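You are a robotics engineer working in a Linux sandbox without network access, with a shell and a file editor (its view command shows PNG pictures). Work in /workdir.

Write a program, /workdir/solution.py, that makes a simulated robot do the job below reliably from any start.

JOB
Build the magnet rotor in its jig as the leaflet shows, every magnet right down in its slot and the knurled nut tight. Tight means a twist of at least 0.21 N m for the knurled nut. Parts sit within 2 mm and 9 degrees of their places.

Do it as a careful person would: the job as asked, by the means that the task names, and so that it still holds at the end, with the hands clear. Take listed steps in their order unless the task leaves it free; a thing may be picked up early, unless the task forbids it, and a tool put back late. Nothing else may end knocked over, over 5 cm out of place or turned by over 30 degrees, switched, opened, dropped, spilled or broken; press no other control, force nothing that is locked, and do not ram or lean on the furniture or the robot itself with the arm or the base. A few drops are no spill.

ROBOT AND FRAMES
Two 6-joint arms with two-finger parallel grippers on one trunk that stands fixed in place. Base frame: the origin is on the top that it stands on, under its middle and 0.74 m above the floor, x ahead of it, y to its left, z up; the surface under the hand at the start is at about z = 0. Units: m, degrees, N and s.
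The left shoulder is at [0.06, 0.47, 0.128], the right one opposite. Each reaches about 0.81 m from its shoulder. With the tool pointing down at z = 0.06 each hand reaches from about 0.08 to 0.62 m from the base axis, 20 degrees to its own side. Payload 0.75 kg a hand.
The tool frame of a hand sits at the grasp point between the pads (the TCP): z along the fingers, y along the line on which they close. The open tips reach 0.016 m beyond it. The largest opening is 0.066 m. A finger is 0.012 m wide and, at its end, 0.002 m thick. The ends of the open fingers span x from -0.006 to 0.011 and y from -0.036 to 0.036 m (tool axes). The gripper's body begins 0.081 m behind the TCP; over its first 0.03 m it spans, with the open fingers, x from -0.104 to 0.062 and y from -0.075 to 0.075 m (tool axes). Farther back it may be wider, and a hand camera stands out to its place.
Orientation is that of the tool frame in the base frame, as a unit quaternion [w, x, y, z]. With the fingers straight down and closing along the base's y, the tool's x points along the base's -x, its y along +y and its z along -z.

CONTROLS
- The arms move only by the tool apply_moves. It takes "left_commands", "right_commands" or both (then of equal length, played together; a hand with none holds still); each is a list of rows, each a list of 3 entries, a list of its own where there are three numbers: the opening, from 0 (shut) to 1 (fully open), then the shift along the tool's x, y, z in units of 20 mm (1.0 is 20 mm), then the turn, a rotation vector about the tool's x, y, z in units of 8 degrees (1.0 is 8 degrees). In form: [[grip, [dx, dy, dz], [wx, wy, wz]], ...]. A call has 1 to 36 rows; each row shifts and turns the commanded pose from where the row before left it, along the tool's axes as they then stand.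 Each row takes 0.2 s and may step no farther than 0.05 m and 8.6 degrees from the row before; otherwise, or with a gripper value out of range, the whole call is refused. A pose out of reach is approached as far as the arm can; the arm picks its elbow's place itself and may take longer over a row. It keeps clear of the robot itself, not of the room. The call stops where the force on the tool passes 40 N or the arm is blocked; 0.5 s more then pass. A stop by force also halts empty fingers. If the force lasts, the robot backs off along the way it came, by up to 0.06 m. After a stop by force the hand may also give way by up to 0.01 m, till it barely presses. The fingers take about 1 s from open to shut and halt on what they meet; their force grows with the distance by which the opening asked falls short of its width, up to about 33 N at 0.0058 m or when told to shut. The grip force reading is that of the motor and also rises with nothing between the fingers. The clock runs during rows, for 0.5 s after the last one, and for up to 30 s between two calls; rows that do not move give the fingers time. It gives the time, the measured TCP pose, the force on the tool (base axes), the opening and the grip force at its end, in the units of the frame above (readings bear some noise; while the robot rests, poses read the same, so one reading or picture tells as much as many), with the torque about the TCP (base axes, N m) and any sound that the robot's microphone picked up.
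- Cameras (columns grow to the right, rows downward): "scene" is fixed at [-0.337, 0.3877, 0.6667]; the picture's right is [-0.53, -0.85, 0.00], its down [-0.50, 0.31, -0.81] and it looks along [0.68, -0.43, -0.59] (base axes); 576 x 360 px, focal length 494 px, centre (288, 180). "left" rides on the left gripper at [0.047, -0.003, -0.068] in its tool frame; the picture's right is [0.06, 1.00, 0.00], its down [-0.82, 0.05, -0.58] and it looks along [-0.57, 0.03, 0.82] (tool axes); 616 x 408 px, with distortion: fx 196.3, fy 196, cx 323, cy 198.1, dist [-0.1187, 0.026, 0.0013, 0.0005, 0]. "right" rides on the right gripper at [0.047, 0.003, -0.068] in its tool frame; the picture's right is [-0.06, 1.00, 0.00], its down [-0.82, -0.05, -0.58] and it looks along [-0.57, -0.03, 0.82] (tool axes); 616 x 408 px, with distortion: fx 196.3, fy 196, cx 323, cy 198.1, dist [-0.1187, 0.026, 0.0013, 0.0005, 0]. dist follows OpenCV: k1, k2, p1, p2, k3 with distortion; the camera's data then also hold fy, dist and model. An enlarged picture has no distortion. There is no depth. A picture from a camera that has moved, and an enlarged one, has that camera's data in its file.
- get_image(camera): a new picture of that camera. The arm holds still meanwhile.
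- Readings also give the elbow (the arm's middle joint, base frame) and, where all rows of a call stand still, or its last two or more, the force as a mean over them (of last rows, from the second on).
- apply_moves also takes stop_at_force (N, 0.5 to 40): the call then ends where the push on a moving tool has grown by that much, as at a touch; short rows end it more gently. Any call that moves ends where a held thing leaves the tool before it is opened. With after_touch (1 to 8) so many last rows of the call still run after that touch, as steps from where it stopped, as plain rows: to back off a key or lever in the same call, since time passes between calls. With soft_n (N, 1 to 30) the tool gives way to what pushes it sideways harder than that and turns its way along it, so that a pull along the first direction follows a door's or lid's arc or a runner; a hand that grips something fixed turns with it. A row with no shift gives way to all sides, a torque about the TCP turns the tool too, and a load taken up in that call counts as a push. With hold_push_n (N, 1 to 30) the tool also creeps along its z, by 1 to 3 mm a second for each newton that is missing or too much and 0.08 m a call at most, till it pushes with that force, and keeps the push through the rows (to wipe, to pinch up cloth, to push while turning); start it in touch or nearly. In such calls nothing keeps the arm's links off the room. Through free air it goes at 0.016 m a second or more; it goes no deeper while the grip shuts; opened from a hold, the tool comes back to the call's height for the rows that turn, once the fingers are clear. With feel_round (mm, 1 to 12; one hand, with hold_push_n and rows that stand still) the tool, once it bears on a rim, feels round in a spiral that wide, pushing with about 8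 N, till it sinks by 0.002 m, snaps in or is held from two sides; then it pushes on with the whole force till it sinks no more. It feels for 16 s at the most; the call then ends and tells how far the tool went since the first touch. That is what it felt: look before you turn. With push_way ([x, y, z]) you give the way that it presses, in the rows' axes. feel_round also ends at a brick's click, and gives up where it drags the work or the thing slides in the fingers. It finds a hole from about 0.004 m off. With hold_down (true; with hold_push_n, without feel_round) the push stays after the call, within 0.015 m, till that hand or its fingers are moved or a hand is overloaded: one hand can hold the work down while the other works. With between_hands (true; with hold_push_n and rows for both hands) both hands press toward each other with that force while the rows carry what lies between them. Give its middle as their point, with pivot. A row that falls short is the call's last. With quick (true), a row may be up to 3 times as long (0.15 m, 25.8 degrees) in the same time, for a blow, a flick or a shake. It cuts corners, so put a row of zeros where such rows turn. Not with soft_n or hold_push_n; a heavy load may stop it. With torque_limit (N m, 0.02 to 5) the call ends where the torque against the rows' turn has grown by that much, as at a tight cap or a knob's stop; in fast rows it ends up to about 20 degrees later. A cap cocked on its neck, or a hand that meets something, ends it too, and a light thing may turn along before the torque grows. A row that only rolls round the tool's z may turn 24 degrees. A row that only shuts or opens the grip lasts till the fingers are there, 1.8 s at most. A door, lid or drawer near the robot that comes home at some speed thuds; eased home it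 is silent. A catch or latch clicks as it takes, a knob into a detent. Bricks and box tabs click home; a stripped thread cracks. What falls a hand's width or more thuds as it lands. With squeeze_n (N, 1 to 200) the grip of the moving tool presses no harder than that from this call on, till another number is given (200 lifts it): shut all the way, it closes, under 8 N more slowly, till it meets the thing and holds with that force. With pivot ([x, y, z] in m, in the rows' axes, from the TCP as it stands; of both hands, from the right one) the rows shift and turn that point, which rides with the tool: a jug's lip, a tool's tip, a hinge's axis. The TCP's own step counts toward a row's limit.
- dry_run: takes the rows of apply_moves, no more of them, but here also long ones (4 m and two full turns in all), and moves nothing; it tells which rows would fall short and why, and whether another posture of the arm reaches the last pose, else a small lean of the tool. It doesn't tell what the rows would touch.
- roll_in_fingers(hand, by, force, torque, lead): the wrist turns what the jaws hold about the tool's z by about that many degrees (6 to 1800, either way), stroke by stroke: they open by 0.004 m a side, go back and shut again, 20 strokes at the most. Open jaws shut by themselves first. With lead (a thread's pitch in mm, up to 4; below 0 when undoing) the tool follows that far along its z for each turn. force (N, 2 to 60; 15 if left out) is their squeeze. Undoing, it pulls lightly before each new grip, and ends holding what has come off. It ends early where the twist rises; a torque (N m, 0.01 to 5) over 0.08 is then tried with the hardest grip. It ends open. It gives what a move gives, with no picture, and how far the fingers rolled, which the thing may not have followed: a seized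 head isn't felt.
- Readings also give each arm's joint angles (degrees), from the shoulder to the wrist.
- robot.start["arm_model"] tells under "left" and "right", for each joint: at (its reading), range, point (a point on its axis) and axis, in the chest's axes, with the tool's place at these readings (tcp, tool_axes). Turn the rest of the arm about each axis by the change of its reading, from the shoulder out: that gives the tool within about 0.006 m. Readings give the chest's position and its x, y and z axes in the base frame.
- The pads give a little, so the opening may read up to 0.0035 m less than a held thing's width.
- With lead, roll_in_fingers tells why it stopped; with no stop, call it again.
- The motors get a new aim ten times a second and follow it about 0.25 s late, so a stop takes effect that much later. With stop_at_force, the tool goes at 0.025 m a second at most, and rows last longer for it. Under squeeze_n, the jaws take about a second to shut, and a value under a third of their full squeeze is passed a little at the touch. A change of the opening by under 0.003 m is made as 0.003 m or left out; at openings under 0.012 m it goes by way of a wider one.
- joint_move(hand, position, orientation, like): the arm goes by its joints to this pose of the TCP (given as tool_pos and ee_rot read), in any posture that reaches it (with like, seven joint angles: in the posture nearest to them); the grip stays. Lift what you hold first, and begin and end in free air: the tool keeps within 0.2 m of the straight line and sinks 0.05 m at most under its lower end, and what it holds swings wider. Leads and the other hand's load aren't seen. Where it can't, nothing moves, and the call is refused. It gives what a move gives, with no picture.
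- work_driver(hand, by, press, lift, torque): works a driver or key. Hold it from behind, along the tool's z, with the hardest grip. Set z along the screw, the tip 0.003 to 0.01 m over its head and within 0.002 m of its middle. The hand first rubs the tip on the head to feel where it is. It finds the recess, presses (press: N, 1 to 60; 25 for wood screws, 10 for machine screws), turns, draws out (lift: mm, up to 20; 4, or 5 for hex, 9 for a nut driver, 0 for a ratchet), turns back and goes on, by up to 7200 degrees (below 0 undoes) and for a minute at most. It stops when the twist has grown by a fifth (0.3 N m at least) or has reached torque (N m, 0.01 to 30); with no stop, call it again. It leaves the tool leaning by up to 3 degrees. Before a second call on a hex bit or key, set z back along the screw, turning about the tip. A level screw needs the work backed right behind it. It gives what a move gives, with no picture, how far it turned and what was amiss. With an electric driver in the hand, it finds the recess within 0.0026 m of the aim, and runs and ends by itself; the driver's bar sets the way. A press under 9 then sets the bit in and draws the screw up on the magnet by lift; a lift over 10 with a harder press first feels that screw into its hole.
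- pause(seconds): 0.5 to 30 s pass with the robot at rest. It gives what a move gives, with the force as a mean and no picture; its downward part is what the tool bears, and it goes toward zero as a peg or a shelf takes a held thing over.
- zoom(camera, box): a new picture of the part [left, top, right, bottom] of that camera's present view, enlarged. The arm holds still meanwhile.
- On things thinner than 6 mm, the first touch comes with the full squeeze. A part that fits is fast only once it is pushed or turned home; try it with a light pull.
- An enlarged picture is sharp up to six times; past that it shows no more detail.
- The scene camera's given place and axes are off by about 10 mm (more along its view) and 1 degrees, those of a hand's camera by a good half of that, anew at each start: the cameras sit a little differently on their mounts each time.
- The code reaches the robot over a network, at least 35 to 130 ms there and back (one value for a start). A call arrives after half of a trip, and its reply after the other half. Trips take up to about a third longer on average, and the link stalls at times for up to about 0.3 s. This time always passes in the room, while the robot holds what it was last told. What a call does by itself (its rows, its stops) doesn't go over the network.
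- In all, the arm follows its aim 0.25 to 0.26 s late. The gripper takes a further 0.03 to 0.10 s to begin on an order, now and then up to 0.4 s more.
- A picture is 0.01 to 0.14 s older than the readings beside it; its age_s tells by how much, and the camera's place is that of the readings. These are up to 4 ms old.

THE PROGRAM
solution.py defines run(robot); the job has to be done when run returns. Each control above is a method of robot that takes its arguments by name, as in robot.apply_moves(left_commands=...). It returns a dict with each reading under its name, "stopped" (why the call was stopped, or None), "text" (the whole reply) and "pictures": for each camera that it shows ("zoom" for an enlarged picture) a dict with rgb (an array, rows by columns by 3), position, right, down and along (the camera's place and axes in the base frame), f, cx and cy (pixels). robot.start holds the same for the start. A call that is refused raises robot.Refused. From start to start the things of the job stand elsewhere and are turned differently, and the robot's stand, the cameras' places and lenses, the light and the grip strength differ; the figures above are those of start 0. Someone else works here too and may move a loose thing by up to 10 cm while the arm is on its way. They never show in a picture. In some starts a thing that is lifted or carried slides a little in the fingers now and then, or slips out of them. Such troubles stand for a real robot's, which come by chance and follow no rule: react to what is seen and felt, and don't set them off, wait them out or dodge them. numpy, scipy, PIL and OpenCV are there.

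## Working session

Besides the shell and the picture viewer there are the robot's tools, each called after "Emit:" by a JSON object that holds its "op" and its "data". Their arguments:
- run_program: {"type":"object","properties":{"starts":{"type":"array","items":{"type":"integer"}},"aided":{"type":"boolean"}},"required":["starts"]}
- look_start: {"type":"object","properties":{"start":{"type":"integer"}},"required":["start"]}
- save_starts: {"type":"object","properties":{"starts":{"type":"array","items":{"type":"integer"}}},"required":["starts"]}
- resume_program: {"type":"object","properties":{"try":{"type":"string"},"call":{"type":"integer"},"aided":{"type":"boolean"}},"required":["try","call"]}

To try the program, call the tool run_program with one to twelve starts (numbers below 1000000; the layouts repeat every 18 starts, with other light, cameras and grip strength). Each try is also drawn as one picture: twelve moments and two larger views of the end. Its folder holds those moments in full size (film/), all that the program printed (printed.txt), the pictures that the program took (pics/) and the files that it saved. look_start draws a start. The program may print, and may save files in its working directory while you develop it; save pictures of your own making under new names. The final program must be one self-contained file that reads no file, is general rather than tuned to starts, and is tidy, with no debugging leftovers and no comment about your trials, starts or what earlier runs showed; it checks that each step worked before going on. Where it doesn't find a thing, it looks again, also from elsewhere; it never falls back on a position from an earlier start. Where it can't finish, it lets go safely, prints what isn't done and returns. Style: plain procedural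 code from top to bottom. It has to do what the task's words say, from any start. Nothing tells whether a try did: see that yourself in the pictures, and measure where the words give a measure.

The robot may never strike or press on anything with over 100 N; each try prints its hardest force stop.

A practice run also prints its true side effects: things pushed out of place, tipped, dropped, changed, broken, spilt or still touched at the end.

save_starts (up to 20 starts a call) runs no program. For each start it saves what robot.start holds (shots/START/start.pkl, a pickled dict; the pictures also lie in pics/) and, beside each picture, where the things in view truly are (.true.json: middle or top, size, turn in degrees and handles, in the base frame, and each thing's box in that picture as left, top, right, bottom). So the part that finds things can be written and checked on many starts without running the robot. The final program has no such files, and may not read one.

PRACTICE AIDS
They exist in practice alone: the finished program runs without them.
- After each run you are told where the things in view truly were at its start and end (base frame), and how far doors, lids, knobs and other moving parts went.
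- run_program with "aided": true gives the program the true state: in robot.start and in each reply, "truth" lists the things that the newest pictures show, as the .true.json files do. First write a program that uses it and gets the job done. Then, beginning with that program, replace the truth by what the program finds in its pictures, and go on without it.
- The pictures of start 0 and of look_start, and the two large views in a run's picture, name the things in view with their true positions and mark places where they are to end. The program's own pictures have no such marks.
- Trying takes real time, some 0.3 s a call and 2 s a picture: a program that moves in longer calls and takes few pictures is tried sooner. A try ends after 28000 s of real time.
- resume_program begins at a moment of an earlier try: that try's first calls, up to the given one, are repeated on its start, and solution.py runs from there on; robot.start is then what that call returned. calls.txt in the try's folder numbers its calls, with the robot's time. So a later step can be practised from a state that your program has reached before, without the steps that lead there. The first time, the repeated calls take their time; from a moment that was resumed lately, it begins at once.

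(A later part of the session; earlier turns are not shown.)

```bash
cd /workdir; ls; cat dev/base0.py; cat dev/kin0.py
```

```text
dev
m1.png
m2.png
m3.png
m4.png
mont.py
pics
runs
shots
solution.py
start0
import numpy as np, cv2, pickle, time
from scipy.spatial.transform import Rotation
S = {}
def pose(R=None, p=(0,0,0)):
    T=np.eye(4)
    if R is not None: T[:3,:3]=R
    T[:3,3]=p
    return T
def rot(v): return Rotation.from_rotvec(np.asarray(v,float)).as_matrix()
def rotvec(R): return Rotation.from_matrix(R).as_rotvec()
def Rx(a): return rot([np.radians(a),0,0])
def Ry(a): return rot([0,np.radians(a),0])
def Rz(a): return rot([0,0,np.radians(a)])
DOWN=np.diag([-1.,1,-1])
inv=np.linalg.inv
def read_pose(r,h):
    q=r[h+'_ee_rot']; return pose(Rotation.from_quat([q[1],q[2],q[3],q[0]]).as_matrix(), r[h+'_tool_pos'])
def cam_pose(p):
    R=np.array([p['right'],p['down'],p['along']]).T
    u,_,v=np.linalg.svd(R); return pose(u@v,p['position'])
def note(r):
    S['last']=r
    for h in ('left','right'):
        S[h]['pose']=read_pose(r,h)
    return r
def init(robot):
    S['robot']=robot; s=robot.start; S['log']=[]
    for h in ('left','right'):
        T=read_pose(s,h); p=s['pictures'][h]
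        S[h]=dict(cmd=T.copy(),pose=T,grip=1.0,mount=inv(T)@cam_pose(p),lens={k:v for k,v in p.items() if k!='rgb'})
    S['last']=s
def rows_to(A,B,grip,step=0.03,turn=8.0,nmin=1):
    d=B[:3,3]-A[:3,3]; w=rotvec(A[:3,:3].T@B[:3,:3])
    n=int(max(nmin,np.ceil(np.linalg.norm(d)/step),np.ceil(np.degrees(np.linalg.norm(w))/turn)))
    rows=[]
    for i in range(n):
        R=A[:3,:3]@rot(w*i/n)
        rows.append([float(grip),(R.T@d/n/0.02).tolist(),(np.degrees(w)/n/8).tolist()])
    return rows
def move(h,Ts,grip=None,step=0.03,turn=8.0,still=0,nmin=1,**kw):
    a=S[h]
    if grip is not None: a['grip']=grip
    if not isinstance(Ts,list): Ts=[Ts]
    rows=[];A=a['cmd']
    for B in Ts:
        rows+=rows_to(A,B,a['grip'],step,turn,nmin);A=B
    rows+=[[float(a['grip']),[0,0,0],[0,0,0]]]*still
    for i in range(0,len(rows),36):
        r=note(S['robot'].apply_moves(**{h+'_commands':rows[i:i+36]},**kw))
        if r['stopped']:
            print('STOPPED',r['stopped']); a['cmd']=a['pose'].copy(); return r
    a['cmd']=A.copy()
    return r
def jmove(h,T):
    q=Rotation.from_matrix(T[:3,:3]).as_quat()
    r=note(S['robot'].joint_move(hand=h,position=T[:3,3].tolist(),orientation=[q[3],q[0],q[1],q[2]]))
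    S[h]['cmd']=T.copy(); return r
def zoom_at(h,P,rad,tag=''):
    a=S[h];C=inv(a['pose']@a['mount']);L=a['lens']
    c=C[:3,:3]@np.array(P)+C[:3,3]
    k=np.random.RandomState(0).randn(200,3);k/=np.linalg.norm(k,axis=1)[:,None]
    K=np.array([[L['f'],0,L['cx']],[0,L['fy'],L['cy']],[0,0,1]])
    uv=cv2.projectPoints(c+k*rad,np.zeros(3),np.zeros(3),K,np.array(L['dist'],float))[0][:,0]
    lo=np.clip(uv.min(0),0,[600,390]);hi=np.clip(uv.max(0),lo+10,[616,408])
    r=S['robot'].zoom(camera=h,box=[int(lo[0]),int(lo[1]),int(hi[0]),int(hi[1])])
    p=r['pictures']['zoom']
    S['log'].append(dict(tag=tag,h=h,pic=p,pose=a['pose'].copy(),cmd=a['cmd'].copy(),read={k:v for k,v in S['last'].items() if k not in('pictures','text')},box=(lo,hi),truth=r.get('truth')))
    return p
def dump(name='log.pkl'):
    pickle.dump(dict(log=S['log'],left=S['left'],right=S['right'],arm_model=S['robot'].start.get('arm_model')),open(name,'wb'))
def zoom_box(h,box,tag):
    a=S[h];r=S['robot'].zoom(camera=h,box=box);p=r['pictures']['zoom']
    S['log'].append(dict(tag=tag,h=h,pic=p,pose=a['pose'].copy(),cmd=a['cmd'].copy(),read={k:v for k,v in S['last'].items() if k not in('pictures','text')},truth=r.get('truth')))
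    return p
def rec(h,tag):
    a=S[h];S['log'].append(dict(tag=tag,h=h,pic=None,pose=a['pose'].copy(),cmd=a['cmd'].copy(),read={k:v for k,v in S['last'].items() if k not in('pictures','text')}))
def sh(T,d):
    T=T.copy();T[:3,3]+=np.array(d)/1000;return T
def chain(model):
    return np.array(model['point'])[[0,1,3,4,5,6]],np.array(model['axis'])[[0,1,3,4,5,6]],np.radians(np.array(model['at'])[[0,1,3,4,5,6]]),pose(np.array(model['tool_axes']).T,np.array(model['tcp']))
def fk(ch,q,jac=False):
    P,A,q0,M=ch;T=pose(None,[0,0,.128]);ax=[];pt=[]
    for p,a,d in zip(P,A,q-q0):
        a=a/np.linalg.norm(a);ax.append(T[:3,:3]@a);pt.append(T[:3,:3]@p+T[:3,3]);R=rot(a*d);T=T@pose(R,p-R@p)
    T=T@M;u,_,v=np.linalg.svd(T[:3,:3]);T[:3,:3]=u@v
    if jac:
        ax=np.array(ax);return T,np.vstack([ax.T,np.cross(ax,T[:3,3]-np.array(pt)).T])
    return T
def ik(ch,T,q):
    for i in range(8):
        F,J=fk(ch,q,True);q=q+np.linalg.solve(J,np.r_[rotvec(T[:3,:3]@F[:3,:3].T),T[:3,3]-F[:3,3]])
    return q
def qread(h):
    q=np.radians(np.array(S['last'][h+'_joint angles'])[[0,1,3,4,5,6]])
    return np.degrees(ik(S[h]['ch'],S[h]['pose'],q))
def qcmd(h): return np.degrees(ik(S[h]['ch'],S[h]['cmd'],np.radians(qread(h))))
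def qmove(h,qs): return move(h,[fk(S[h]['ch'],np.radians(q)) for q in qs],step=0.049,turn=8.5)
```

```bash
cd /workdir; cat dev/vis0.py; cat dev/ml.py; ls dev; ls runs
```

```text
import numpy as np, cv2, pickle
from scipy.optimize import least_squares
from base0 import *
def arc(r,z,a0=0,a1=360,step=1.0,c=(0,0)):
    n=max(3,int(np.radians(abs(a1-a0))*30/step))
    a=np.radians(a0+(np.arange(n)+.5)*(a1-a0)/n)
    return np.c_[c[0]+r*np.cos(a),c[1]+r*np.sin(a),0*a+z,-np.sin(a),np.cos(a),0*a]
def line(p,q,n=10,m=0.1):
    p=np.array(p,float);q=np.array(q,float);t=np.linspace(m,1-m,n)[:,None]
    return np.c_[p+t*(q-p),np.tile((q-p)/np.linalg.norm(q-p),(n,1))]
def rect(cx,cy,lx,ly,z,n=10):
    c=[(cx+sx*lx/2,cy+sy*ly/2,z) for sx,sy in((1,-1),(1,1),(-1,1),(-1,-1))]
    return np.vstack([line(c[i],c[(i+1)%4],n) for i in range(4)])
def dd(r,fl,z,n=12):
    a=np.degrees(np.arcsin(fl/2/r));x=np.sqrt(r*r-fl*fl/4)
    t=np.linspace(-.85,.85,n)*np.radians(a)
    A=np.c_[r*np.cos(t),r*np.sin(t),0*t+z,-np.sin(t),np.cos(t),0*t]
    B=A*[-1,-1,1,-1,-1,1]
    return np.vstack([A,B,line((x,fl/2,z),(-x,fl/2,z),n),line((-x,-fl/2,z),(x,-fl/2,z),n)])
def turned(E,R): return np.c_[E[:,:3]@R.T,E[:,3:]@R.T]
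def proj(pic,T,E):
    P=E[:,:3]@T[:3,:3].T+T[:3,3];t=E[:,3:6]@T[:3,:3].T
    uv=P[:,:2]/P[:,2:]
    d=t[:,:2]-uv*t[:,2:];d/=np.linalg.norm(d,axis=1)[:,None]+1e-12
    return uv*pic['f']+[pic['cx']-.5,pic['cy']-.5],np.c_[d[:,1],-d[:,0]]
def prep(pic,s=0.8):
    return cv2.GaussianBlur(np.sqrt(pic['rgb'].astype(np.float32)+4)*16,(0,0),s)
def search(im,uv,n,R):
    s=np.arange(-R-1,R+1.01,0.5);t=np.c_[-n[:,1],n[:,0]]
    prof=0
    for k in(-1.5,0,1.5):
        q=(uv[:,None]+s[None,:,None]*n[:,None]+k*t[:,None]).astype(np.float32)
        prof=prof+cv2.remap(im,q[...,0],q[...,1],cv2.INTER_LINEAR,borderMode=cv2.BORDER_REPLICATE)/3
    g=np.linalg.norm(prof[:,2:]-prof[:,:-2],axis=2);s=s[1:-1]
    pk=(g[:,1:-1]>=g[:,:-2])&(g[:,1:-1]>g[:,2:])
    sc=np.where(pk,g[:,1:-1]*np.exp(-.5*(s[1:-1]/(R*.7))**2),0);j=sc.argmax(1)+1;i=np.arange(len(uv))
    a,b,c=g[i,j-1],g[i,j],g[i,j+1]
    off=s[j]+.5*np.clip(.5*(a-c)/np.minimum(a-2*b+c,-1e-6),-1,1)
    ok=(sc.max(1)>0)&(b>2.5)&(uv[:,0]>3)&(uv[:,1]>3)&(uv[:,0]<im.shape[1]-4)&(uv[:,1]<im.shape[0]-4)
    return off,ok,b
def coarse(pic,im,T,E,R=150,yaws=(0,),scales=(1,)):
    k=3;small=cv2.GaussianBlur(cv2.resize(im,None,fx=1/k,fy=1/k,interpolation=cv2.INTER_AREA),(0,0),1.0)
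    gx=cv2.Sobel(small,-1,1,0);gy=cv2.Sobel(small,-1,0,1)
    G=[np.minimum(np.linalg.norm(gx*np.cos(a)+gy*np.sin(a),axis=2),60)-np.minimum(np.linalg.norm(-gx*np.sin(a)+gy*np.cos(a),axis=2),60) for a in np.arange(8)*np.pi/8]
    r=R//k;pad=2*r+400
    G=[np.pad(g,pad) for g in G];best=(-1e9,)
    for y in yaws:
      for s in scales:
        T1=T@pose(Rz(y));T1[:3,3]*=s
        uv,n=proj(pic,T1,E);b=np.round(np.arctan2(n[:,1],n[:,0])/(np.pi/8)).astype(int)%8
        q=np.round((uv+.5)/k-.5).astype(int)+pad;acc=0
        for (x,yy),bb in zip(q,b):
            if r<=x<G[0].shape[1]-r-1 and r<=yy<G[0].shape[0]-r-1: acc=acc+G[bb][yy-r:yy+r+1,x-r:x+r+1]
        j=np.unravel_index(acc.argmax(),acc.shape)
        if acc[j]>best[0]: best=(acc[j],T1,(j[1]-r)*k,(j[0]-r)*k)
    _,T1,dx,dy=best
    p=T1[:3,3];p2=p+np.array([dx,dy,0])*p[2]/pic['f']
    w=np.cross(p,p2)/np.linalg.norm(p)/np.linalg.norm(p2)
    return pose(rot(w))@T1
def delta(x): return pose(rot(x[:3]),x[3:6])
def joint_fit(pics,Ts,model,par,free,Rs=(10,6,4,3,2,2),prior=0.0):
    par=dict(par);ims=[prep(p) for p in pics];Ts=list(Ts)
    for R in Rs:
        obs=[]
        for p,im,T in zip(pics,ims,Ts):
            eye=inv(T)[:3,3];E=model(par,eye);uv,n=proj(p,T,E);off,ok,b=search(im,uv,n,R)
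            if E.shape[1]>6: ok&=E[:,6]>0
            obs.append((uv+off[:,None]*n,n,ok,eye))
        def res(x):
            q=dict(par);q.update({k:par[k]+x[6*len(Ts)+i] for i,k in enumerate(free)});out=[]
            for i,(p,T,(tg,n,ok,eye)) in enumerate(zip(pics,Ts,obs)):
                uv,_=proj(p,T@delta(x[6*i:6*i+6]),model(q,eye));out.append(((uv-tg)*n).sum(1)[ok])
                out.append(x[6*i:6*i+3]*(prior+1))
            return np.concatenate(out)
        s=least_squares(res,np.zeros(6*len(Ts)+len(free)),loss='cauchy',f_scale=R/6,max_nfev=8,x_scale='jac')
        Ts=[T@delta(s.x[6*i:6*i+6]) for i,T in enumerate(Ts)]
        par.update({k:par[k]+s.x[6*len(Ts)+i] for i,k in enumerate(free)})
    print('med res',np.median(abs(s.fun)).round(3),{k:round(par[k],3) for k in free})
    return Ts,par
def draw(pic,T,E,k=1,col=(255,0,0),im=None):
    if im is None: im=cv2.resize(pic['rgb'],None,fx=k,fy=k,interpolation=cv2.INTER_CUBIC)
    if E.shape[1]>6: E=E[E[:,6]>0]
    uv,_=proj(pic,T,E)
    for u in (uv+.5)*k-.5:
        if abs(u).max()<3000: cv2.circle(im,(int(u[0]*16),int(u[1]*16)),14,col,-1,cv2.LINE_AA,4)
    return im
def cam_mm(pic):
    C=cam_pose(pic);C[:3,3]*=1000;return C
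def chamfered(lx,ly,lz,c):
    V=[]
    for sx in(-1,1):
        for sy in(-1,1):
            for sz in(-1,1):
                for k in range(3):
                    v=np.array([lx,ly,lz])/2-c;v[k]+=c;V.append(v*[sx,sy,sz])
    return np.array(V)
def hull_idx(V,eye):
    d=V.mean(0)-eye;d/=np.linalg.norm(d);a=np.cross(d,[.3,.5,.81]);a/=np.linalg.norm(a);b=np.cross(d,a)
    Q=V-eye;uv=np.c_[Q@a,Q@b]/(Q@d)[:,None]
    return cv2.convexHull((uv*1000).astype(np.float32),returnPoints=False)[:,0]
def hull_edges(V,V0,eye,step=1.0):
    h=hull_idx(V0,eye);E=[]
    for i,j in zip(h,np.roll(h,-1)):
        n=int(np.linalg.norm(V0[i]-V0[j])/step)
        if n>=2:E.append(line(V[i],V[j],n,.5/n+.02))
    return np.vstack(E)
def flag(E,f=None): return np.c_[E[:,:6],np.ones(len(E)) if f is None else f]
def prism(r,z0,z1,fl=None,r1=None,n=40):
    a=np.arange(n)*2*np.pi/n;r1=r if r1 is None else r1;k=(r-r1)/(z1-z0)
    P=np.c_[np.cos(a),np.sin(a),0*a+k,0*a+r*np.cos(np.pi/n)+k*z0]
    P=np.vstack([P,[0,0,1,z1],[0,0,-1,-z0]])
    if fl:P=np.vstack([P,[0,1,0,fl/2],[0,-1,0,fl/2]])
    return P
def hidden(X,eye,solids,eps=0.06):
    out=np.zeros(len(X),bool);D=eye-X
    for P in solids:
        a=X@P[:,:3].T-P[:,3]+eps;b=D@P[:,:3].T;b=np.where(abs(b)<1e-9,1e-9,b);t=-a/b
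        lo=np.where(b<0,t,0).max(1).clip(0);hi=np.where(b>0,t,1).min(1).clip(max=1)
        out|=lo<hi
    return out
def sil(r,z0,z1,eye,n=10,fl=None):
    a=np.arctan2(eye[1],eye[0]);d=np.arccos(r/np.hypot(*eye[:2]));E=[]
    for s in(-1,1):
        x,y=r*np.cos(a+s*d),r*np.sin(a+s*d)
        if fl and abs(y)>fl/2: y=np.sign(y)*fl/2;x=np.sign(x)*np.sqrt(r*r-y*y)
        E.append(line((x,y,z0),(x,y,z1),n))
    return np.vstack(E)
def joint_fit2(pics,Ts,model,solids,par,free,Rs=(10,6,4,3,2,2),prior=0.0,same=None):
    par=dict(par);ims=[prep(p) for p in pics];Ts=list(Ts);same=same or list(range(len(Ts)));nT=max(same)+1
    for R in Rs:
        obs=[]
        for p,im,k in zip(pics,ims,same):
            T=Ts[k];eye=inv(T)[:3,3];E=model(par,eye);uv,n=proj(p,T,E);off,ok,b=search(im,uv,n,R)
            ok&=~hidden(E[:,:3],eye,solids(par));obs.append((uv+off[:,None]*n,n,ok,eye))
        def r1(i,x6,q):
            tg,n,ok,eye=obs[i];uv,_=proj(pics[i],Ts[same[i]]@delta(x6),model(q,eye));return((uv-tg)*n).sum(1)[ok]
        J=[];r=[]
        for i in range(len(pics)):
            r0=r1(i,np.zeros(6),par);Ji=np.zeros((len(r0),6*nT+len(free)))
            for k in range(6):Ji[:,6*same[i]+k]=(r1(i,np.eye(6)[k]*1e-4,par)-r0)/1e-4
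            for k,f in enumerate(free):Ji[:,6*nT+k]=(r1(i,np.zeros(6),{**par,f:par[f]+1e-4})-r0)/1e-4
            J.append(Ji);r.append(r0)
        J=np.vstack(J);r=np.concatenate(r);x=np.zeros(J.shape[1])
        P=np.diag(([prior**2+1]*3+[1e-3]*3)*nT+[.3]*len(free))
        for it in range(10):
            e=r+J@x;w=1/(1+(e/(R/5))**2);x=-np.linalg.solve(J.T@(J*w[:,None])+P,J.T@(w*r))
        Ts=[T@delta(x[6*i:6*i+6]) for i,T in enumerate(Ts)];par.update({k:par[k]+x[6*nT+i] for i,k in enumerate(free)})
    print('med res',np.median(abs(e)).round(3),{k:round(float(par[k]),2) for k in free})
    return Ts,par
def visE(model,solids,par,T):
    eye=inv(T)[:3,3];E=model(par,eye);return E[~hidden(E[:,:3],eye,solids(par))]
def fit(pic,im,T,model,solids,Rs=(8,5,3,2,2),prior=1.0):
    for R in Rs:
        eye=inv(T)[:3,3];E=model(eye);E=E[~hidden(E[:,:3],eye,solids)]
        uv,n=proj(pic,T,E);off,ok,b=search(im,uv,n,R)
        X=E[ok,:3];P=X@T[:3,:3].T+T[:3,3];n=n[ok]
        g=np.c_[n,-(n*P[:,:2]).sum(1)/P[:,2]]*pic['f']/P[:,2:]@T[:3,:3]
        J=np.c_[np.cross(X,g),g];r=-off[ok];x=np.zeros(6)
        for it in range(6):
            e=r+J@x;w=1/(1+(e/(R/5))**2);x=-np.linalg.solve(J.T@(J*w[:,None])+np.diag([prior**2]*3+[1e-3]*3),J.T@(w*r))
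        T=T@delta(x)
    return T,np.median(abs(e))
_jig=np.vstack([arc(21,28,step=2),dd(7.16,9.2,28),rect(0,0,110,80,6.3,25),rect(0,-32,62.1,9.2,8.3)])
JIG=(lambda eye:_jig,[prism(21,8,28)])
def chain(model):
    return np.array(model['point'])[[0,1,3,4,5,6]]*1000,np.array(model['axis'])[[0,1,3,4,5,6]],np.radians(np.array(model['at'])[[0,1,3,4,5,6]]),pose(np.array(model['tool_axes']).T,np.array(model['tcp'])*1000)
def fk(ch,q,jac=False):
    P,A,q0,M=ch;T=pose(None,[0,0,128]);ax=[];pt=[]
    for p,a,d in zip(P,A,q-q0):
        a=a/np.linalg.norm(a);ax.append(T[:3,:3]@a);pt.append(T[:3,:3]@p+T[:3,3]);R=rot(a*d);T=T@pose(R,p-R@p)
    T=T@M
    if jac:
        ax=np.array(ax);return T,np.vstack([ax.T,np.cross(ax,T[:3,3]-np.array(pt)).T])
    return T
def ik(ch,T,q):
    for i in range(8):
        F,J=fk(ch,q,True);q=q+np.linalg.solve(J,np.r_[rotvec(T[:3,:3]@F[:3,:3].T),T[:3,3]-F[:3,3]])
    return q
def mm(T):
    T=T.copy();T[:3,3]*=1000;return T
def joints(e): return np.radians(np.array(e['read'][e['h']+'_joint angles'])[[0,1,3,4,5,6]])
import sys,pickle,numpy as np
from PIL import Image, ImageDraw
def montage(ims,labels,out,cols=3,scale=1.0):
    ims=[Image.fromarray(np.asarray(i).astype(np.uint8)) for i in ims]
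    if scale!=1: ims=[i.resize((int(i.width*scale),int(i.height*scale)),Image.LANCZOS) for i in ims]
    w=max(i.width for i in ims);h=max(i.height for i in ims)
    cols=min(cols,len(ims));rows=(len(ims)+cols-1)//cols
    M=Image.new('RGB',(w*cols,h*rows))
    for k,i in enumerate(ims):
        M.paste(i,((k%cols)*w,(k//cols)*h))
        ImageDraw.Draw(M).text(((k%cols)*w+3,(k//cols)*h+3),labels[k],fill=(255,255,0))
    M.save(out)
if __name__=='__main__':
    L=pickle.load(open(sys.argv[1]+'/log.pkl','rb'))['log']
    sel=sys.argv[2].split(',')
    idx=[i for i,e in enumerate(L) if e['tag'] in sel or str(i) in sel]
    montage([L[i]['pic']['rgb'] for i in idx],['%d %s f=%d'%(i,L[i]['tag'],L[i]['pic']['f']) for i in idx],sys.argv[3],int(sys.argv[4]) if len(sys.argv)>4 else 3,float(sys.argv[5]) if len(sys.argv)>5 else 1)
an2.py
base0.py
exp1.py
exp2.py
exp3.py
exp4.py
exp5.py
kin0.py
meas1.py
meas2.py
meas3.py
ml.py
vis0.py
001_start0
003_start0
004_start0
005_start0
006_start0
006_start5
007_start0
008_start0
```

View /workdir/start0/pics/000_scene.png

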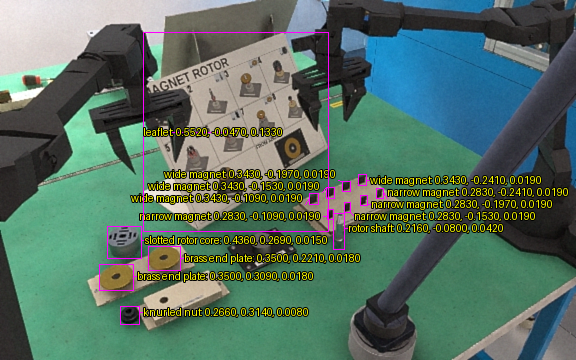

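```bash
cd /workdir; python3 dev/ml.py runs/005_start0 0,1,2,3,4,5,6,7,8,9,10,11 m1.png 4 0.6; python3 dev/ml.py runs/004_start0 0,2,4,5,7,8,9,10,12,18,36,42 m2.png 4 0.6; python3 - <<'E'
import pickle,numpy as np
L=pickle.load(open('runs/005_start0/log.pkl','rb'))
for i,e in enumerate(L['log'][:34]): print(i,e['tag'],e['pic']['rgb'].shape,round(e['pic']['f']),round(e['pic']['cx']),round(e['pic']['cy']),e['read'][e['h']+'_gripper_width'])
s=pickle.load(open('shots/0/start.pkl','rb'))
print(s.keys()); print(s['text']); print({k:v for k,v in s['pictures']['left'].items() if k!='rgb'})
print(s['arm_model']['left'])
E
```

```text
0 fing (411, 616, 3) 411 303 178 0.0661
1 tip (411, 616, 3) 958 682 289 0.0661
2 tip (411, 616, 3) 1001 -73 252 0.0661
3 fing (411, 616, 3) 411 303 178 0.04
4 tip (411, 616, 3) 989 537 282 0.04
5 tip (411, 616, 3) 1004 74 260 0.04
6 fing (411, 616, 3) 411 303 178 0.0199
7 tip (411, 616, 3) 999 420 277 0.0199
8 tip (411, 616, 3) 1001 191 266 0.0199
9 fing (411, 616, 3) 411 303 178 0.0059
10 tip (411, 616, 3) 1007 305 271 0.0059
11 fing (411, 616, 3) 411 303 178 0.0
12 tip (411, 616, 3) 1007 305 271 0.0
13 full (411, 616, 3) 174 320 200 0.0
14 fing (411, 616, 3) 411 303 178 0.0661
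15 tip (411, 616, 3) 995 714 258 0.0661
16 tip (411, 616, 3) 972 -50 298 0.0661
17 fing (411, 616, 3) 411 303 178 0.04
18 tip (411, 616, 3) 987 560 266 0.04
19 tip (411, 616, 3) 978 100 289 0.04
20 fing (411, 616, 3) 411 303 178 0.0199
21 tip (411, 616, 3) 998 446 271 0.0199
22 tip (411, 616, 3) 990 217 284 0.0199
23 fing (411, 616, 3) 411 303 178 0.0059
24 tip (411, 616, 3) 992 334 278 0.0059
25 fing (411, 616, 3) 411 303 178 0.0
26 tip (411, 616, 3) 992 334 278 0.0
27 full (411, 616, 3) 174 320 200 0.0
28 side (411, 616, 3) 425 304 196 0.0661
29 side (411, 616, 3) 1182 314 393 0.0661
30 side (411, 616, 3) 428 304 198 0.0661
31 side (411, 616, 3) 1162 314 394 0.0661
32 side (411, 616, 3) 428 304 198 0.0661
33 side (411, 616, 3) 1162 314 394 0.0661
dict_keys(['stopped', 'text', 'time', 'left_tool_pos', 'left_ee_rot', 'left_ft_force', 'left_moment', 'left_gripper_width', 'left_grip_force', 'left_joint angles', 'left_elbow', 'right_tool_pos', 'right_ee_rot', 'right_ft_force', 'right_moment', 'right_gripper_width', 'right_grip_force', 'right_joint angles', 'right_elbow', 'chest position', 'chest axes', 'pictures', 'arm_model'])
time: 0.0
left_tool_pos: [0.3688, 0.1982, 0.2191]
left_ee_rot: [-0.004, 0.001, 1.0, 0.004]
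left_ft_force: [0.4, -1.1, 0.6]
left_moment: [0.03, 0.02, -0.03]
left_gripper_width: 0.0661
left_grip_force: 0.1
left_joint angles: [41.4, 10.6, 0.0, 78.1, 0.0, 92.0, 41.3]
left_elbow: [0.1451, 0.3949, 0.412]
right_tool_pos: [0.3274, -0.1348, 0.219]
right_ee_rot: [-0.004, 0.0, 1.0, -0.005]
right_ft_force: [0.3, -0.2, -0.4]
right_moment: [0.01, -0.02, -0.04]
right_gripper_width: 0.0661
right_grip_force: 0.0
right_joint angles: [51.4, 14.3, 0.0, 72.9, 0.1, 93.5, 51.4]
right_elbow: [0.142, -0.3669, 0.4038]
chest position: [-0.0, 0.0, 0.1281]
chest axes: [[1.0, -0.0002, 0.0], [0.0002, 1.0, 0.0], [0.0, 0.0, 1.0]]
{'position': array([0.3223, 0.1944, 0.2881]), 'right': array([-0.0572,  0.9983,  0.0087]), 'down': array([0.8218, 0.0422, 0.5682]), 'along': array([ 0.5668,  0.0397, -0.8228]), 'f': 196.3, 'cx': 323.0, 'cy': 198.1, 'fy': 196.0, 'dist': array([-0.1187,  0.026 ,  0.0013,  0.0005,  0.    ]), 'model': 'radial', 'age_s': 0.045}
{'at': [41.39, 10.6, 0.01, 78.09, -0.01, 91.99, 41.25], 'range': [[-175.0, 175.0], [-104.0, 70.0], [0.0, 0.0], [2.0, 178.0], [-175.0, 175.0], [-105.0, 126.0], [-175.0, 175.0]], 'point': [[0.06, 0.47, -0.048], [0.06, 0.47, 0.0], [0.06, 0.47, 0.0], [0.1453, 0.3948, 0.284], [0.2953, 0.2626, 0.2885], [0.3704, 0.1965, 0.2908], [0.3694, 0.1973, 0.1861]], 'axis': [[0.0, 0.0, -1.0], [0.6612, 0.7503, 0.0], [0.0, 0.0, 0.0], [0.6612, 0.7503, 0.0], [-0.7501, 0.661, -0.0228], [0.6611, 0.7503, 0.0001], [0.0088, -0.0079, 0.9999]], 'slides': [False, False, False, False, False, False, False], 'tcp': [0.3687, 0.1981, 0.0911], 'tool_axes': [[-1.0, 0.0015, 0.008], [0.0016, 1.0, 0.0079], [-0.008, 0.0079, -0.9999]]}
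```

View /workdir/m1.png

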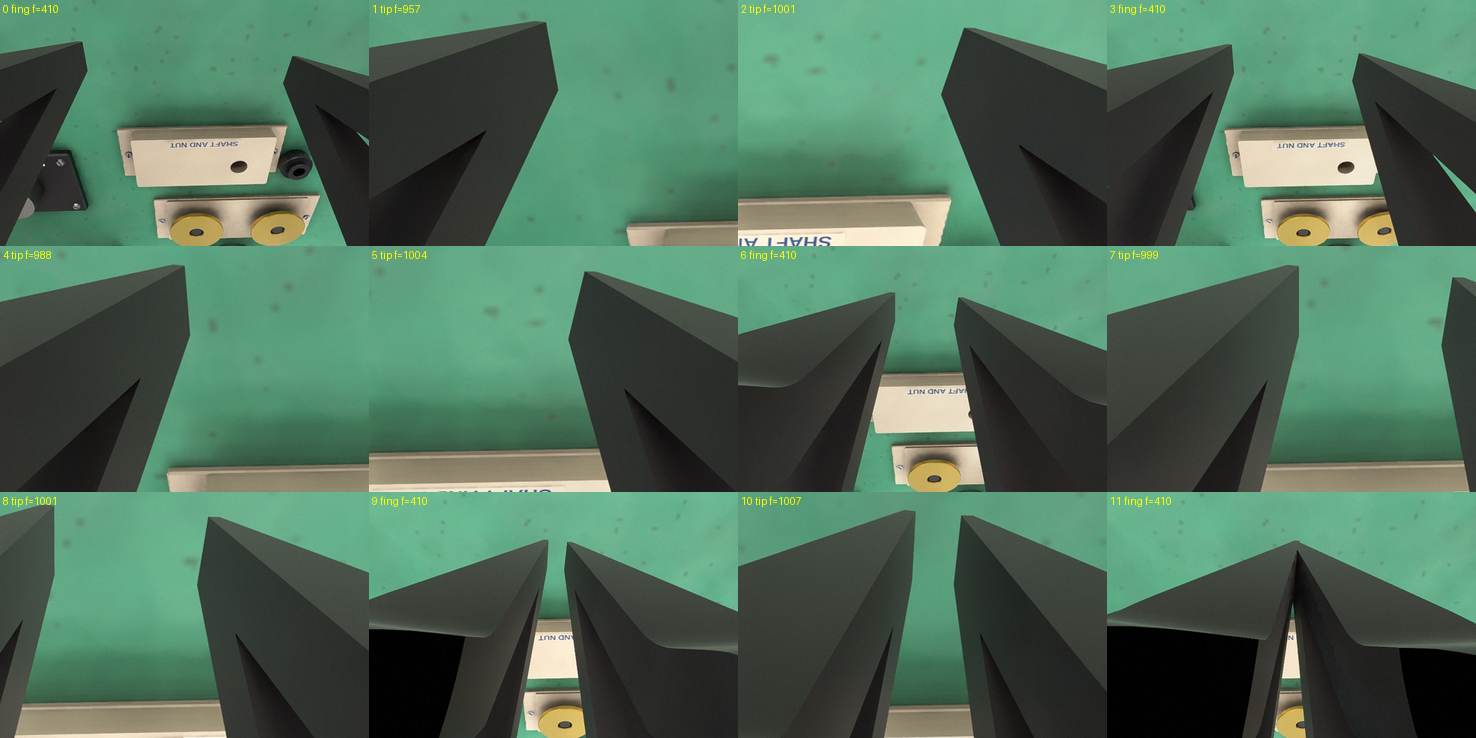

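View /workdir/m2.png

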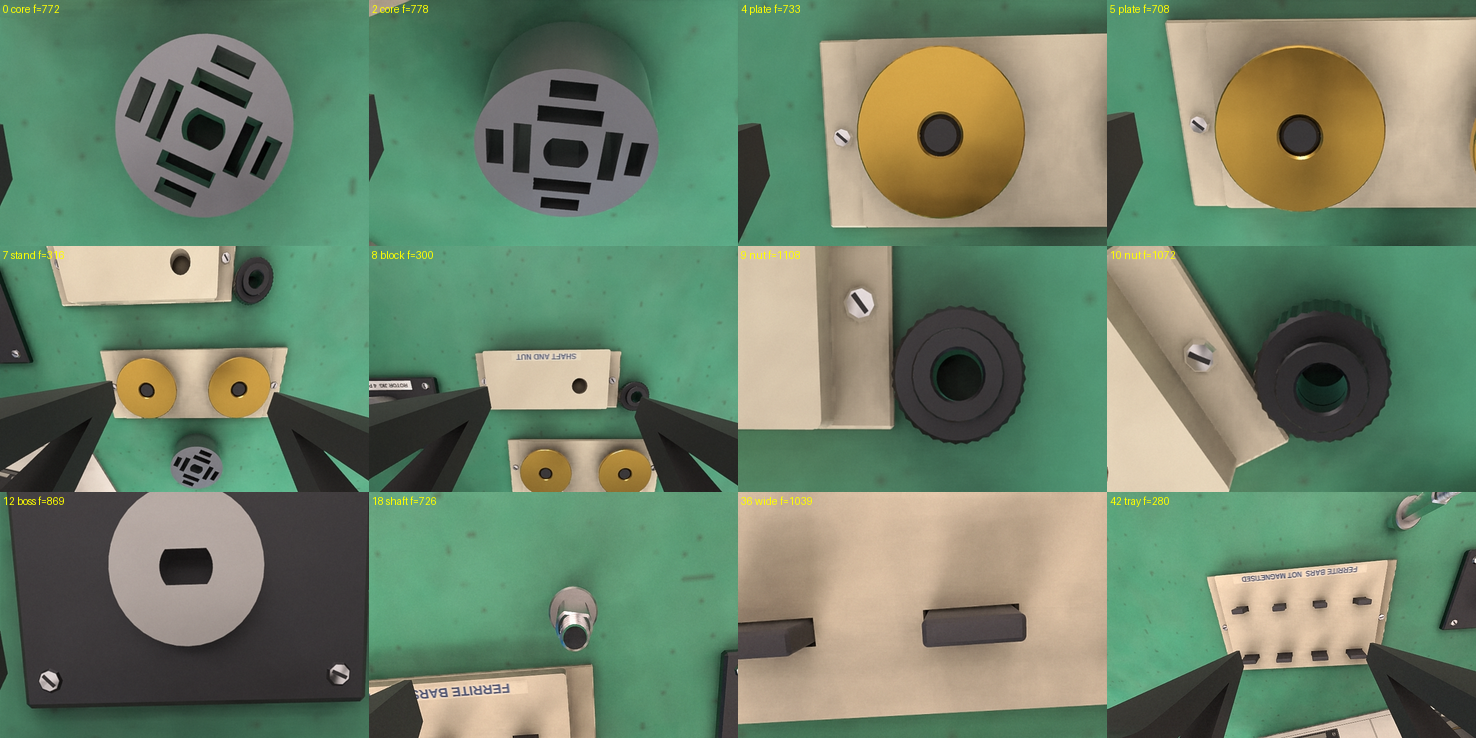

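```bash
cd /workdir; cat dev/an2.py; cat dev/exp2.py; cat dev/exp3.py | head -60; cat shots/0/pics/*left*.true.json | head -80
```

```text
from vis0 import *
np.set_printoptions(linewidth=200,suppress=True,formatter={'float':'{:7.2f}'.format})
D=pickle.load(open('../runs/005_start0/log.pkl','rb'));L=[e for e in D['log'] if e['tag']=='m']
ch=chain(D['arm_model']['left']);M=mm(D['left']['mount'])
for e in D['log'][:34:6]+L[:1]:
    F=fk(chain(D['arm_model'][e['h']]),joints(e));print('fk err',F[:3,3]-e['pose'][:3,3]*1000,np.degrees(rotvec(F[:3,:3]@e['pose'][:3,:3].T)))
W=pose(Rz(-90),[290,50,0]);T=None
for i,e in enumerate(L):
    p=e['pic'];im=prep(p)
    T=coarse(p,im,inv(cam_mm(p))@W if T is None else inv(cam_mm(p))@Cp@T,JIG[0](0)[:140],scales=(.9,.94,.98,1) if T is None else (1,),R=120 if T is None else 30)
    T,r=fit(p,im,T,*JIG,Rs=(10,8,5,3,2,2));Cp=cam_mm(p)
    true=W@inv(T)@inv(M);rd=cam_mm(p)@inv(M)
    q=ik(ch,rd,joints(e));qc=ik(ch,mm(e['cmd']),q);qt=ik(ch,true,q)
    if i==0:q0=q;t0=true;d0=qt-q;r0=rd;print('true-read',true[:3,3]-rd[:3,3],np.degrees(d0))
    print('%2d %.2f'%(i,r),'cmd-q',np.degrees(qc-q),'q',np.degrees(q-q0),'true-q',np.degrees(qt-q-d0),(true[:3,3]-t0[:3,3])-(rd[:3,3]-r0[:3,3]))
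def run(robot):
    init(robot)
    jmove('right',pose(DOWN,[0.15,-0.33,0.12]))
    jmove('left',pose(DOWN,[0.13,0.2,0.12]))
    for h in ('left','right'):
        for g in (1,0.6,0.3,0.1,0):
            move(h,S[h]['cmd'],grip=g,still=5)
            zoom_box(h,[190,120,460,300],'fing')
            for s in ((-1,1) if g>0.2 else (0,)):
                P=(S[h]['pose']@[0,s*g*0.033,0.008,1])[:3];zoom_at(h,P,0.018,'tip')
        zoom_box(h,[0,0,616,408],'full')
    # look at the left gripper with the right camera
    move('left',S['left']['cmd'],grip=0.3,still=3)
    jmove('left',pose(DOWN,[0.2,0.05,0.15]))
    jmove('right',pose(Rz(90)@Ry(-55)@DOWN,[0.2,-0.1,0.2]));move('right',S['right']['cmd'],grip=1,still=5)
    for yaw in (0,-45,-90):
        move('left',pose(Rz(yaw)@DOWN,[0.2,0.05,0.15]),still=2)
        zoom_at('right',[0.2,0.05,0.2],0.1,'side');zoom_at('right',[0.2,0.05,0.16],0.04,'side')
    jmove('right',pose(DOWN,[0.2,-0.33,0.15]))
    h='left';J=[0.29,0.05,0.02]
    T0=pose(DOWN,[0.29,0.05,0.085])
    move(h,[pose(DOWN,[0.2,0.05,0.15]),sh(T0,[0,0,40]),T0],grip=1,still=2);zoom_at(h,J,0.045,'m')
    for ax in range(3):
        for s in [1]*4+[-1]*8+[1]*4:
            move(h,sh(S[h]['cmd'],np.eye(3)[ax]*s*1.5));zoom_at(h,J,0.045,'m')
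    for ax in range(3):
        for s in [1]*3+[-1]*6+[1]*3:
            T=S[h]['cmd'];move(h,pose(rot(np.eye(3)[ax]*s*np.radians(.7))@T[:3,:3],T[:3,3]));zoom_at(h,J,0.045,'m')
    dump()
def run(robot):
    np.set_printoptions(linewidth=200,suppress=True,formatter={'float':'{:6.2f}'.format})
    init(robot);h='left'
    for k in('left','right'):S[k]['ch']=chain(robot.start['arm_model'][k])
    jmove('right',pose(DOWN,[0.2,-0.33,0.2]))
    T0=pose(DOWN,[0.29,0.05,0.115])
    jmove(h,sh(T0,[0,0,60]));move(h,T0,still=2)
    q0=qread(h);c0=q0+[0,-1.0,-0.2,0,0,0];qmove(h,[c0,c0]);q0=qread(h);p0=S[h]['pose'][:3,3].copy()
    def show(tag,j=None):
        print(tag,qread(h)-q0,(S[h]['pose'][:3,3]-p0)*1000)
    def pos(ax): return (S[h]['pose'][:3,3]-p0)@ax*1000
    _,J=fk(S[h]['ch'],np.radians(q0),True);E=np.eye(6)
    def ang(j):
        v=J[3:,j];return (S[h]['pose'][:3,3]-p0)@v/(v@v)*57.3
    t=time.time()
    for j,back,base in((4,1.6,.4),(3,0.9,.1),(0,0.5,.05),(2,2.0,.3)):
        for n in(1,4):
            out=[]
            for tg in(0,0,0.1,0.1,0.2,0.3,0.15,0.05):
                a=c0-E[j]*back;b=c0+E[j]*(tg+base)
                qmove(h,[a,a]+[a+(b-a)*(i+1)/n for i in range(n)]+[b]);out.append(ang(j)-tg)
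            print('ramp joint',j,'rows',n,np.array(out),'mm/deg %.1f'%(np.linalg.norm(J[3:,j])*17.45));show('   ')
        qmove(h,[c0])
    print(time.time()-t)
    for j,Ps in((4,(.6,.7,.8,.9,1,1.1,1.2,1.4)),(3,(.15,.2,.3,.4,.5,.6)),(0,(.1,.15,.2,.3))):
        for sg in(1,-1):
            out=[]
            for P in Ps:
                c=c0.copy();c[j]=qread(h)[j];qmove(h,[c]);a0=ang(j)
                qmove(h,[c+E[j]*P*sg,c]);out.append(ang(j)-a0)
            print('pulse joint',j,sg,np.array(Ps),np.array(out))
    for n in(3,8):
        for d in([0,0,0],[0,0,0],[0.5,0,0],[0.5,0,0],[1,0,0],[0,0.5,0],[0,1,0],[0,0,0]):
            T=sh(T0,d);move(h,[sh(T,[0,0,20])]*2+[sh(T,[0,0,20*(1-(i+1)/n)]) for i in range(n)]+[T]);print('vert',n,np.array(d,float),(S[h]['pose'][:3,3]-T[:3,3])*1000,qcmd(h)-qread(h))
    A=np.array([.35,0,1.3,.6,1.2,1.0])
    for d in([0,0,0],[0,0,0],[0.5,0,0],[0.5,0,0],[1,0,0],[0,0.5,0],[0,1,0],[0,0,0]):
        T=sh(T0,d);c=np.degrees(ik(S[h]['ch'],T,np.radians(c0)))
        qmove(h,[c+A*(1-i/14)*(-1)**i for i in range(14)]+[c]);print('dither',np.array(d,float),(S[h]['pose'][:3,3]-T[:3,3])*1000,qcmd(h)-qread(h))
    print(time.time()-t)
{"time_s": 0.0, "things": [{"name": "rotor shaft", "centre": [0.216, -0.08, 0.042], "size": [0.022, 0.022, 0.084], "yaw": -101.0, "tilt": 0, "foot_top_z": [0.0, 0.084], "box": [-473, -360, 69, -24]}, {"name": "brass end plate", "centre": [0.35, 0.309, 0.018], "size": [0.058, 0.058, 0.004], "yaw": -90.0, "tilt": 0, "foot_top_z": [0.016, 0.02], "box": [391, 70, 441, 123]}, {"name": "brass end plate", "centre": [0.35, 0.221, 0.018], "size": [0.058, 0.058, 0.004], "yaw": -90.0, "tilt": 0, "foot_top_z": [0.016, 0.02], "box": [321, 71, 370, 122]}, {"name": "slotted rotor core", "centre": [0.436, 0.269, 0.015], "size": [0.058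, 0.058, 0.03], "yaw": -115.0, "tilt": 0, "foot_top_z": [0.0, 0.03], "box": [355, 139, 401, 185]}, {"name": "wide magnet", "centre": [0.343, -0.109, 0.019], "size": [0.019, 0.005, 0.03], "yaw": -90.0, "tilt": 0, "foot_top_z": [0.004, 0.034], "box": [90, 107, 119, 113]}, {"name": "wide magnet", "centre": [0.343, -0.153, 0.019], "size": [0.019, 0.005, 0.03], "yaw": -90.0, "tilt": 0, "foot_top_z": [0.004, 0.034], "box": [59, 109, 91, 114]}, {"name": "wide magnet", "centre": [0.343, -0.197, 0.019], "size": [0.019, 0.005, 0.03], "yaw": -90.0, "tilt": 0, "foot_top_z": [0.004, 0.034], "box": [21, 108, 60, 115]}, {"name": "wide magnet", "centre": [0.343, -0.241, 0.019], "size": [0.019, 0.005, 0.03], "yaw": -90.0, "tilt": 0, "foot_top_z": [0.004, 0.034], "box": [-25, 103, 28, 115]}, {"name": "narrow magnet", "centre": [0.283, -0.109, 0.019], "size": [0.013, 0.005, 0.03], "yaw": -90.0, "tilt": 0, "foot_top_z": [0.004, 0.034], "box": [47, 46, 88, 60]}, {"name": "narrow magnet", "centre": [0.283, -0.153, 0.019], "size": [0.013, 0.005, 0.03], "yaw": -90.0, "tilt": 0, "foot_top_z": [0.004, 0.034], "box": [-5, 40, 50, 59]}, {"name": "narrow magnet", "centre": [0.283, -0.197, 0.019], "size": [0.013, 0.005, 0.03], "yaw": -90.0, "tilt": 0, "foot_top_z": [0.004, 0.034], "box": [-75, 29, 5, 54]}, {"name": "narrow magnet", "centre": [0.283, -0.241, 0.019], "size": [0.013, 0.005, 0.03], "yaw": -90.0, "tilt": 0, "foot_top_z": [0.004, 0.034], "box": [-166, 11, -56, 45]}, {"name": "knurled nut", "centre": [0.266, 0.314, 0.008], "size": [0.03, 0.03, 0.016], "yaw": 48.0, "tilt": 180, "foot_top_z": [0.0, 0.016], "box": [411, -1, 444, 37]}, {"name": "leaflet", "centre": [0.552, -0.047, 0.133], "size": [0.42, 0.193, 0.265], "yaw": -74.0, "tilt": 0, "foot_top_z": [0.0, 0.265], "box": [-156, 139, 320,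 529]}]}
```

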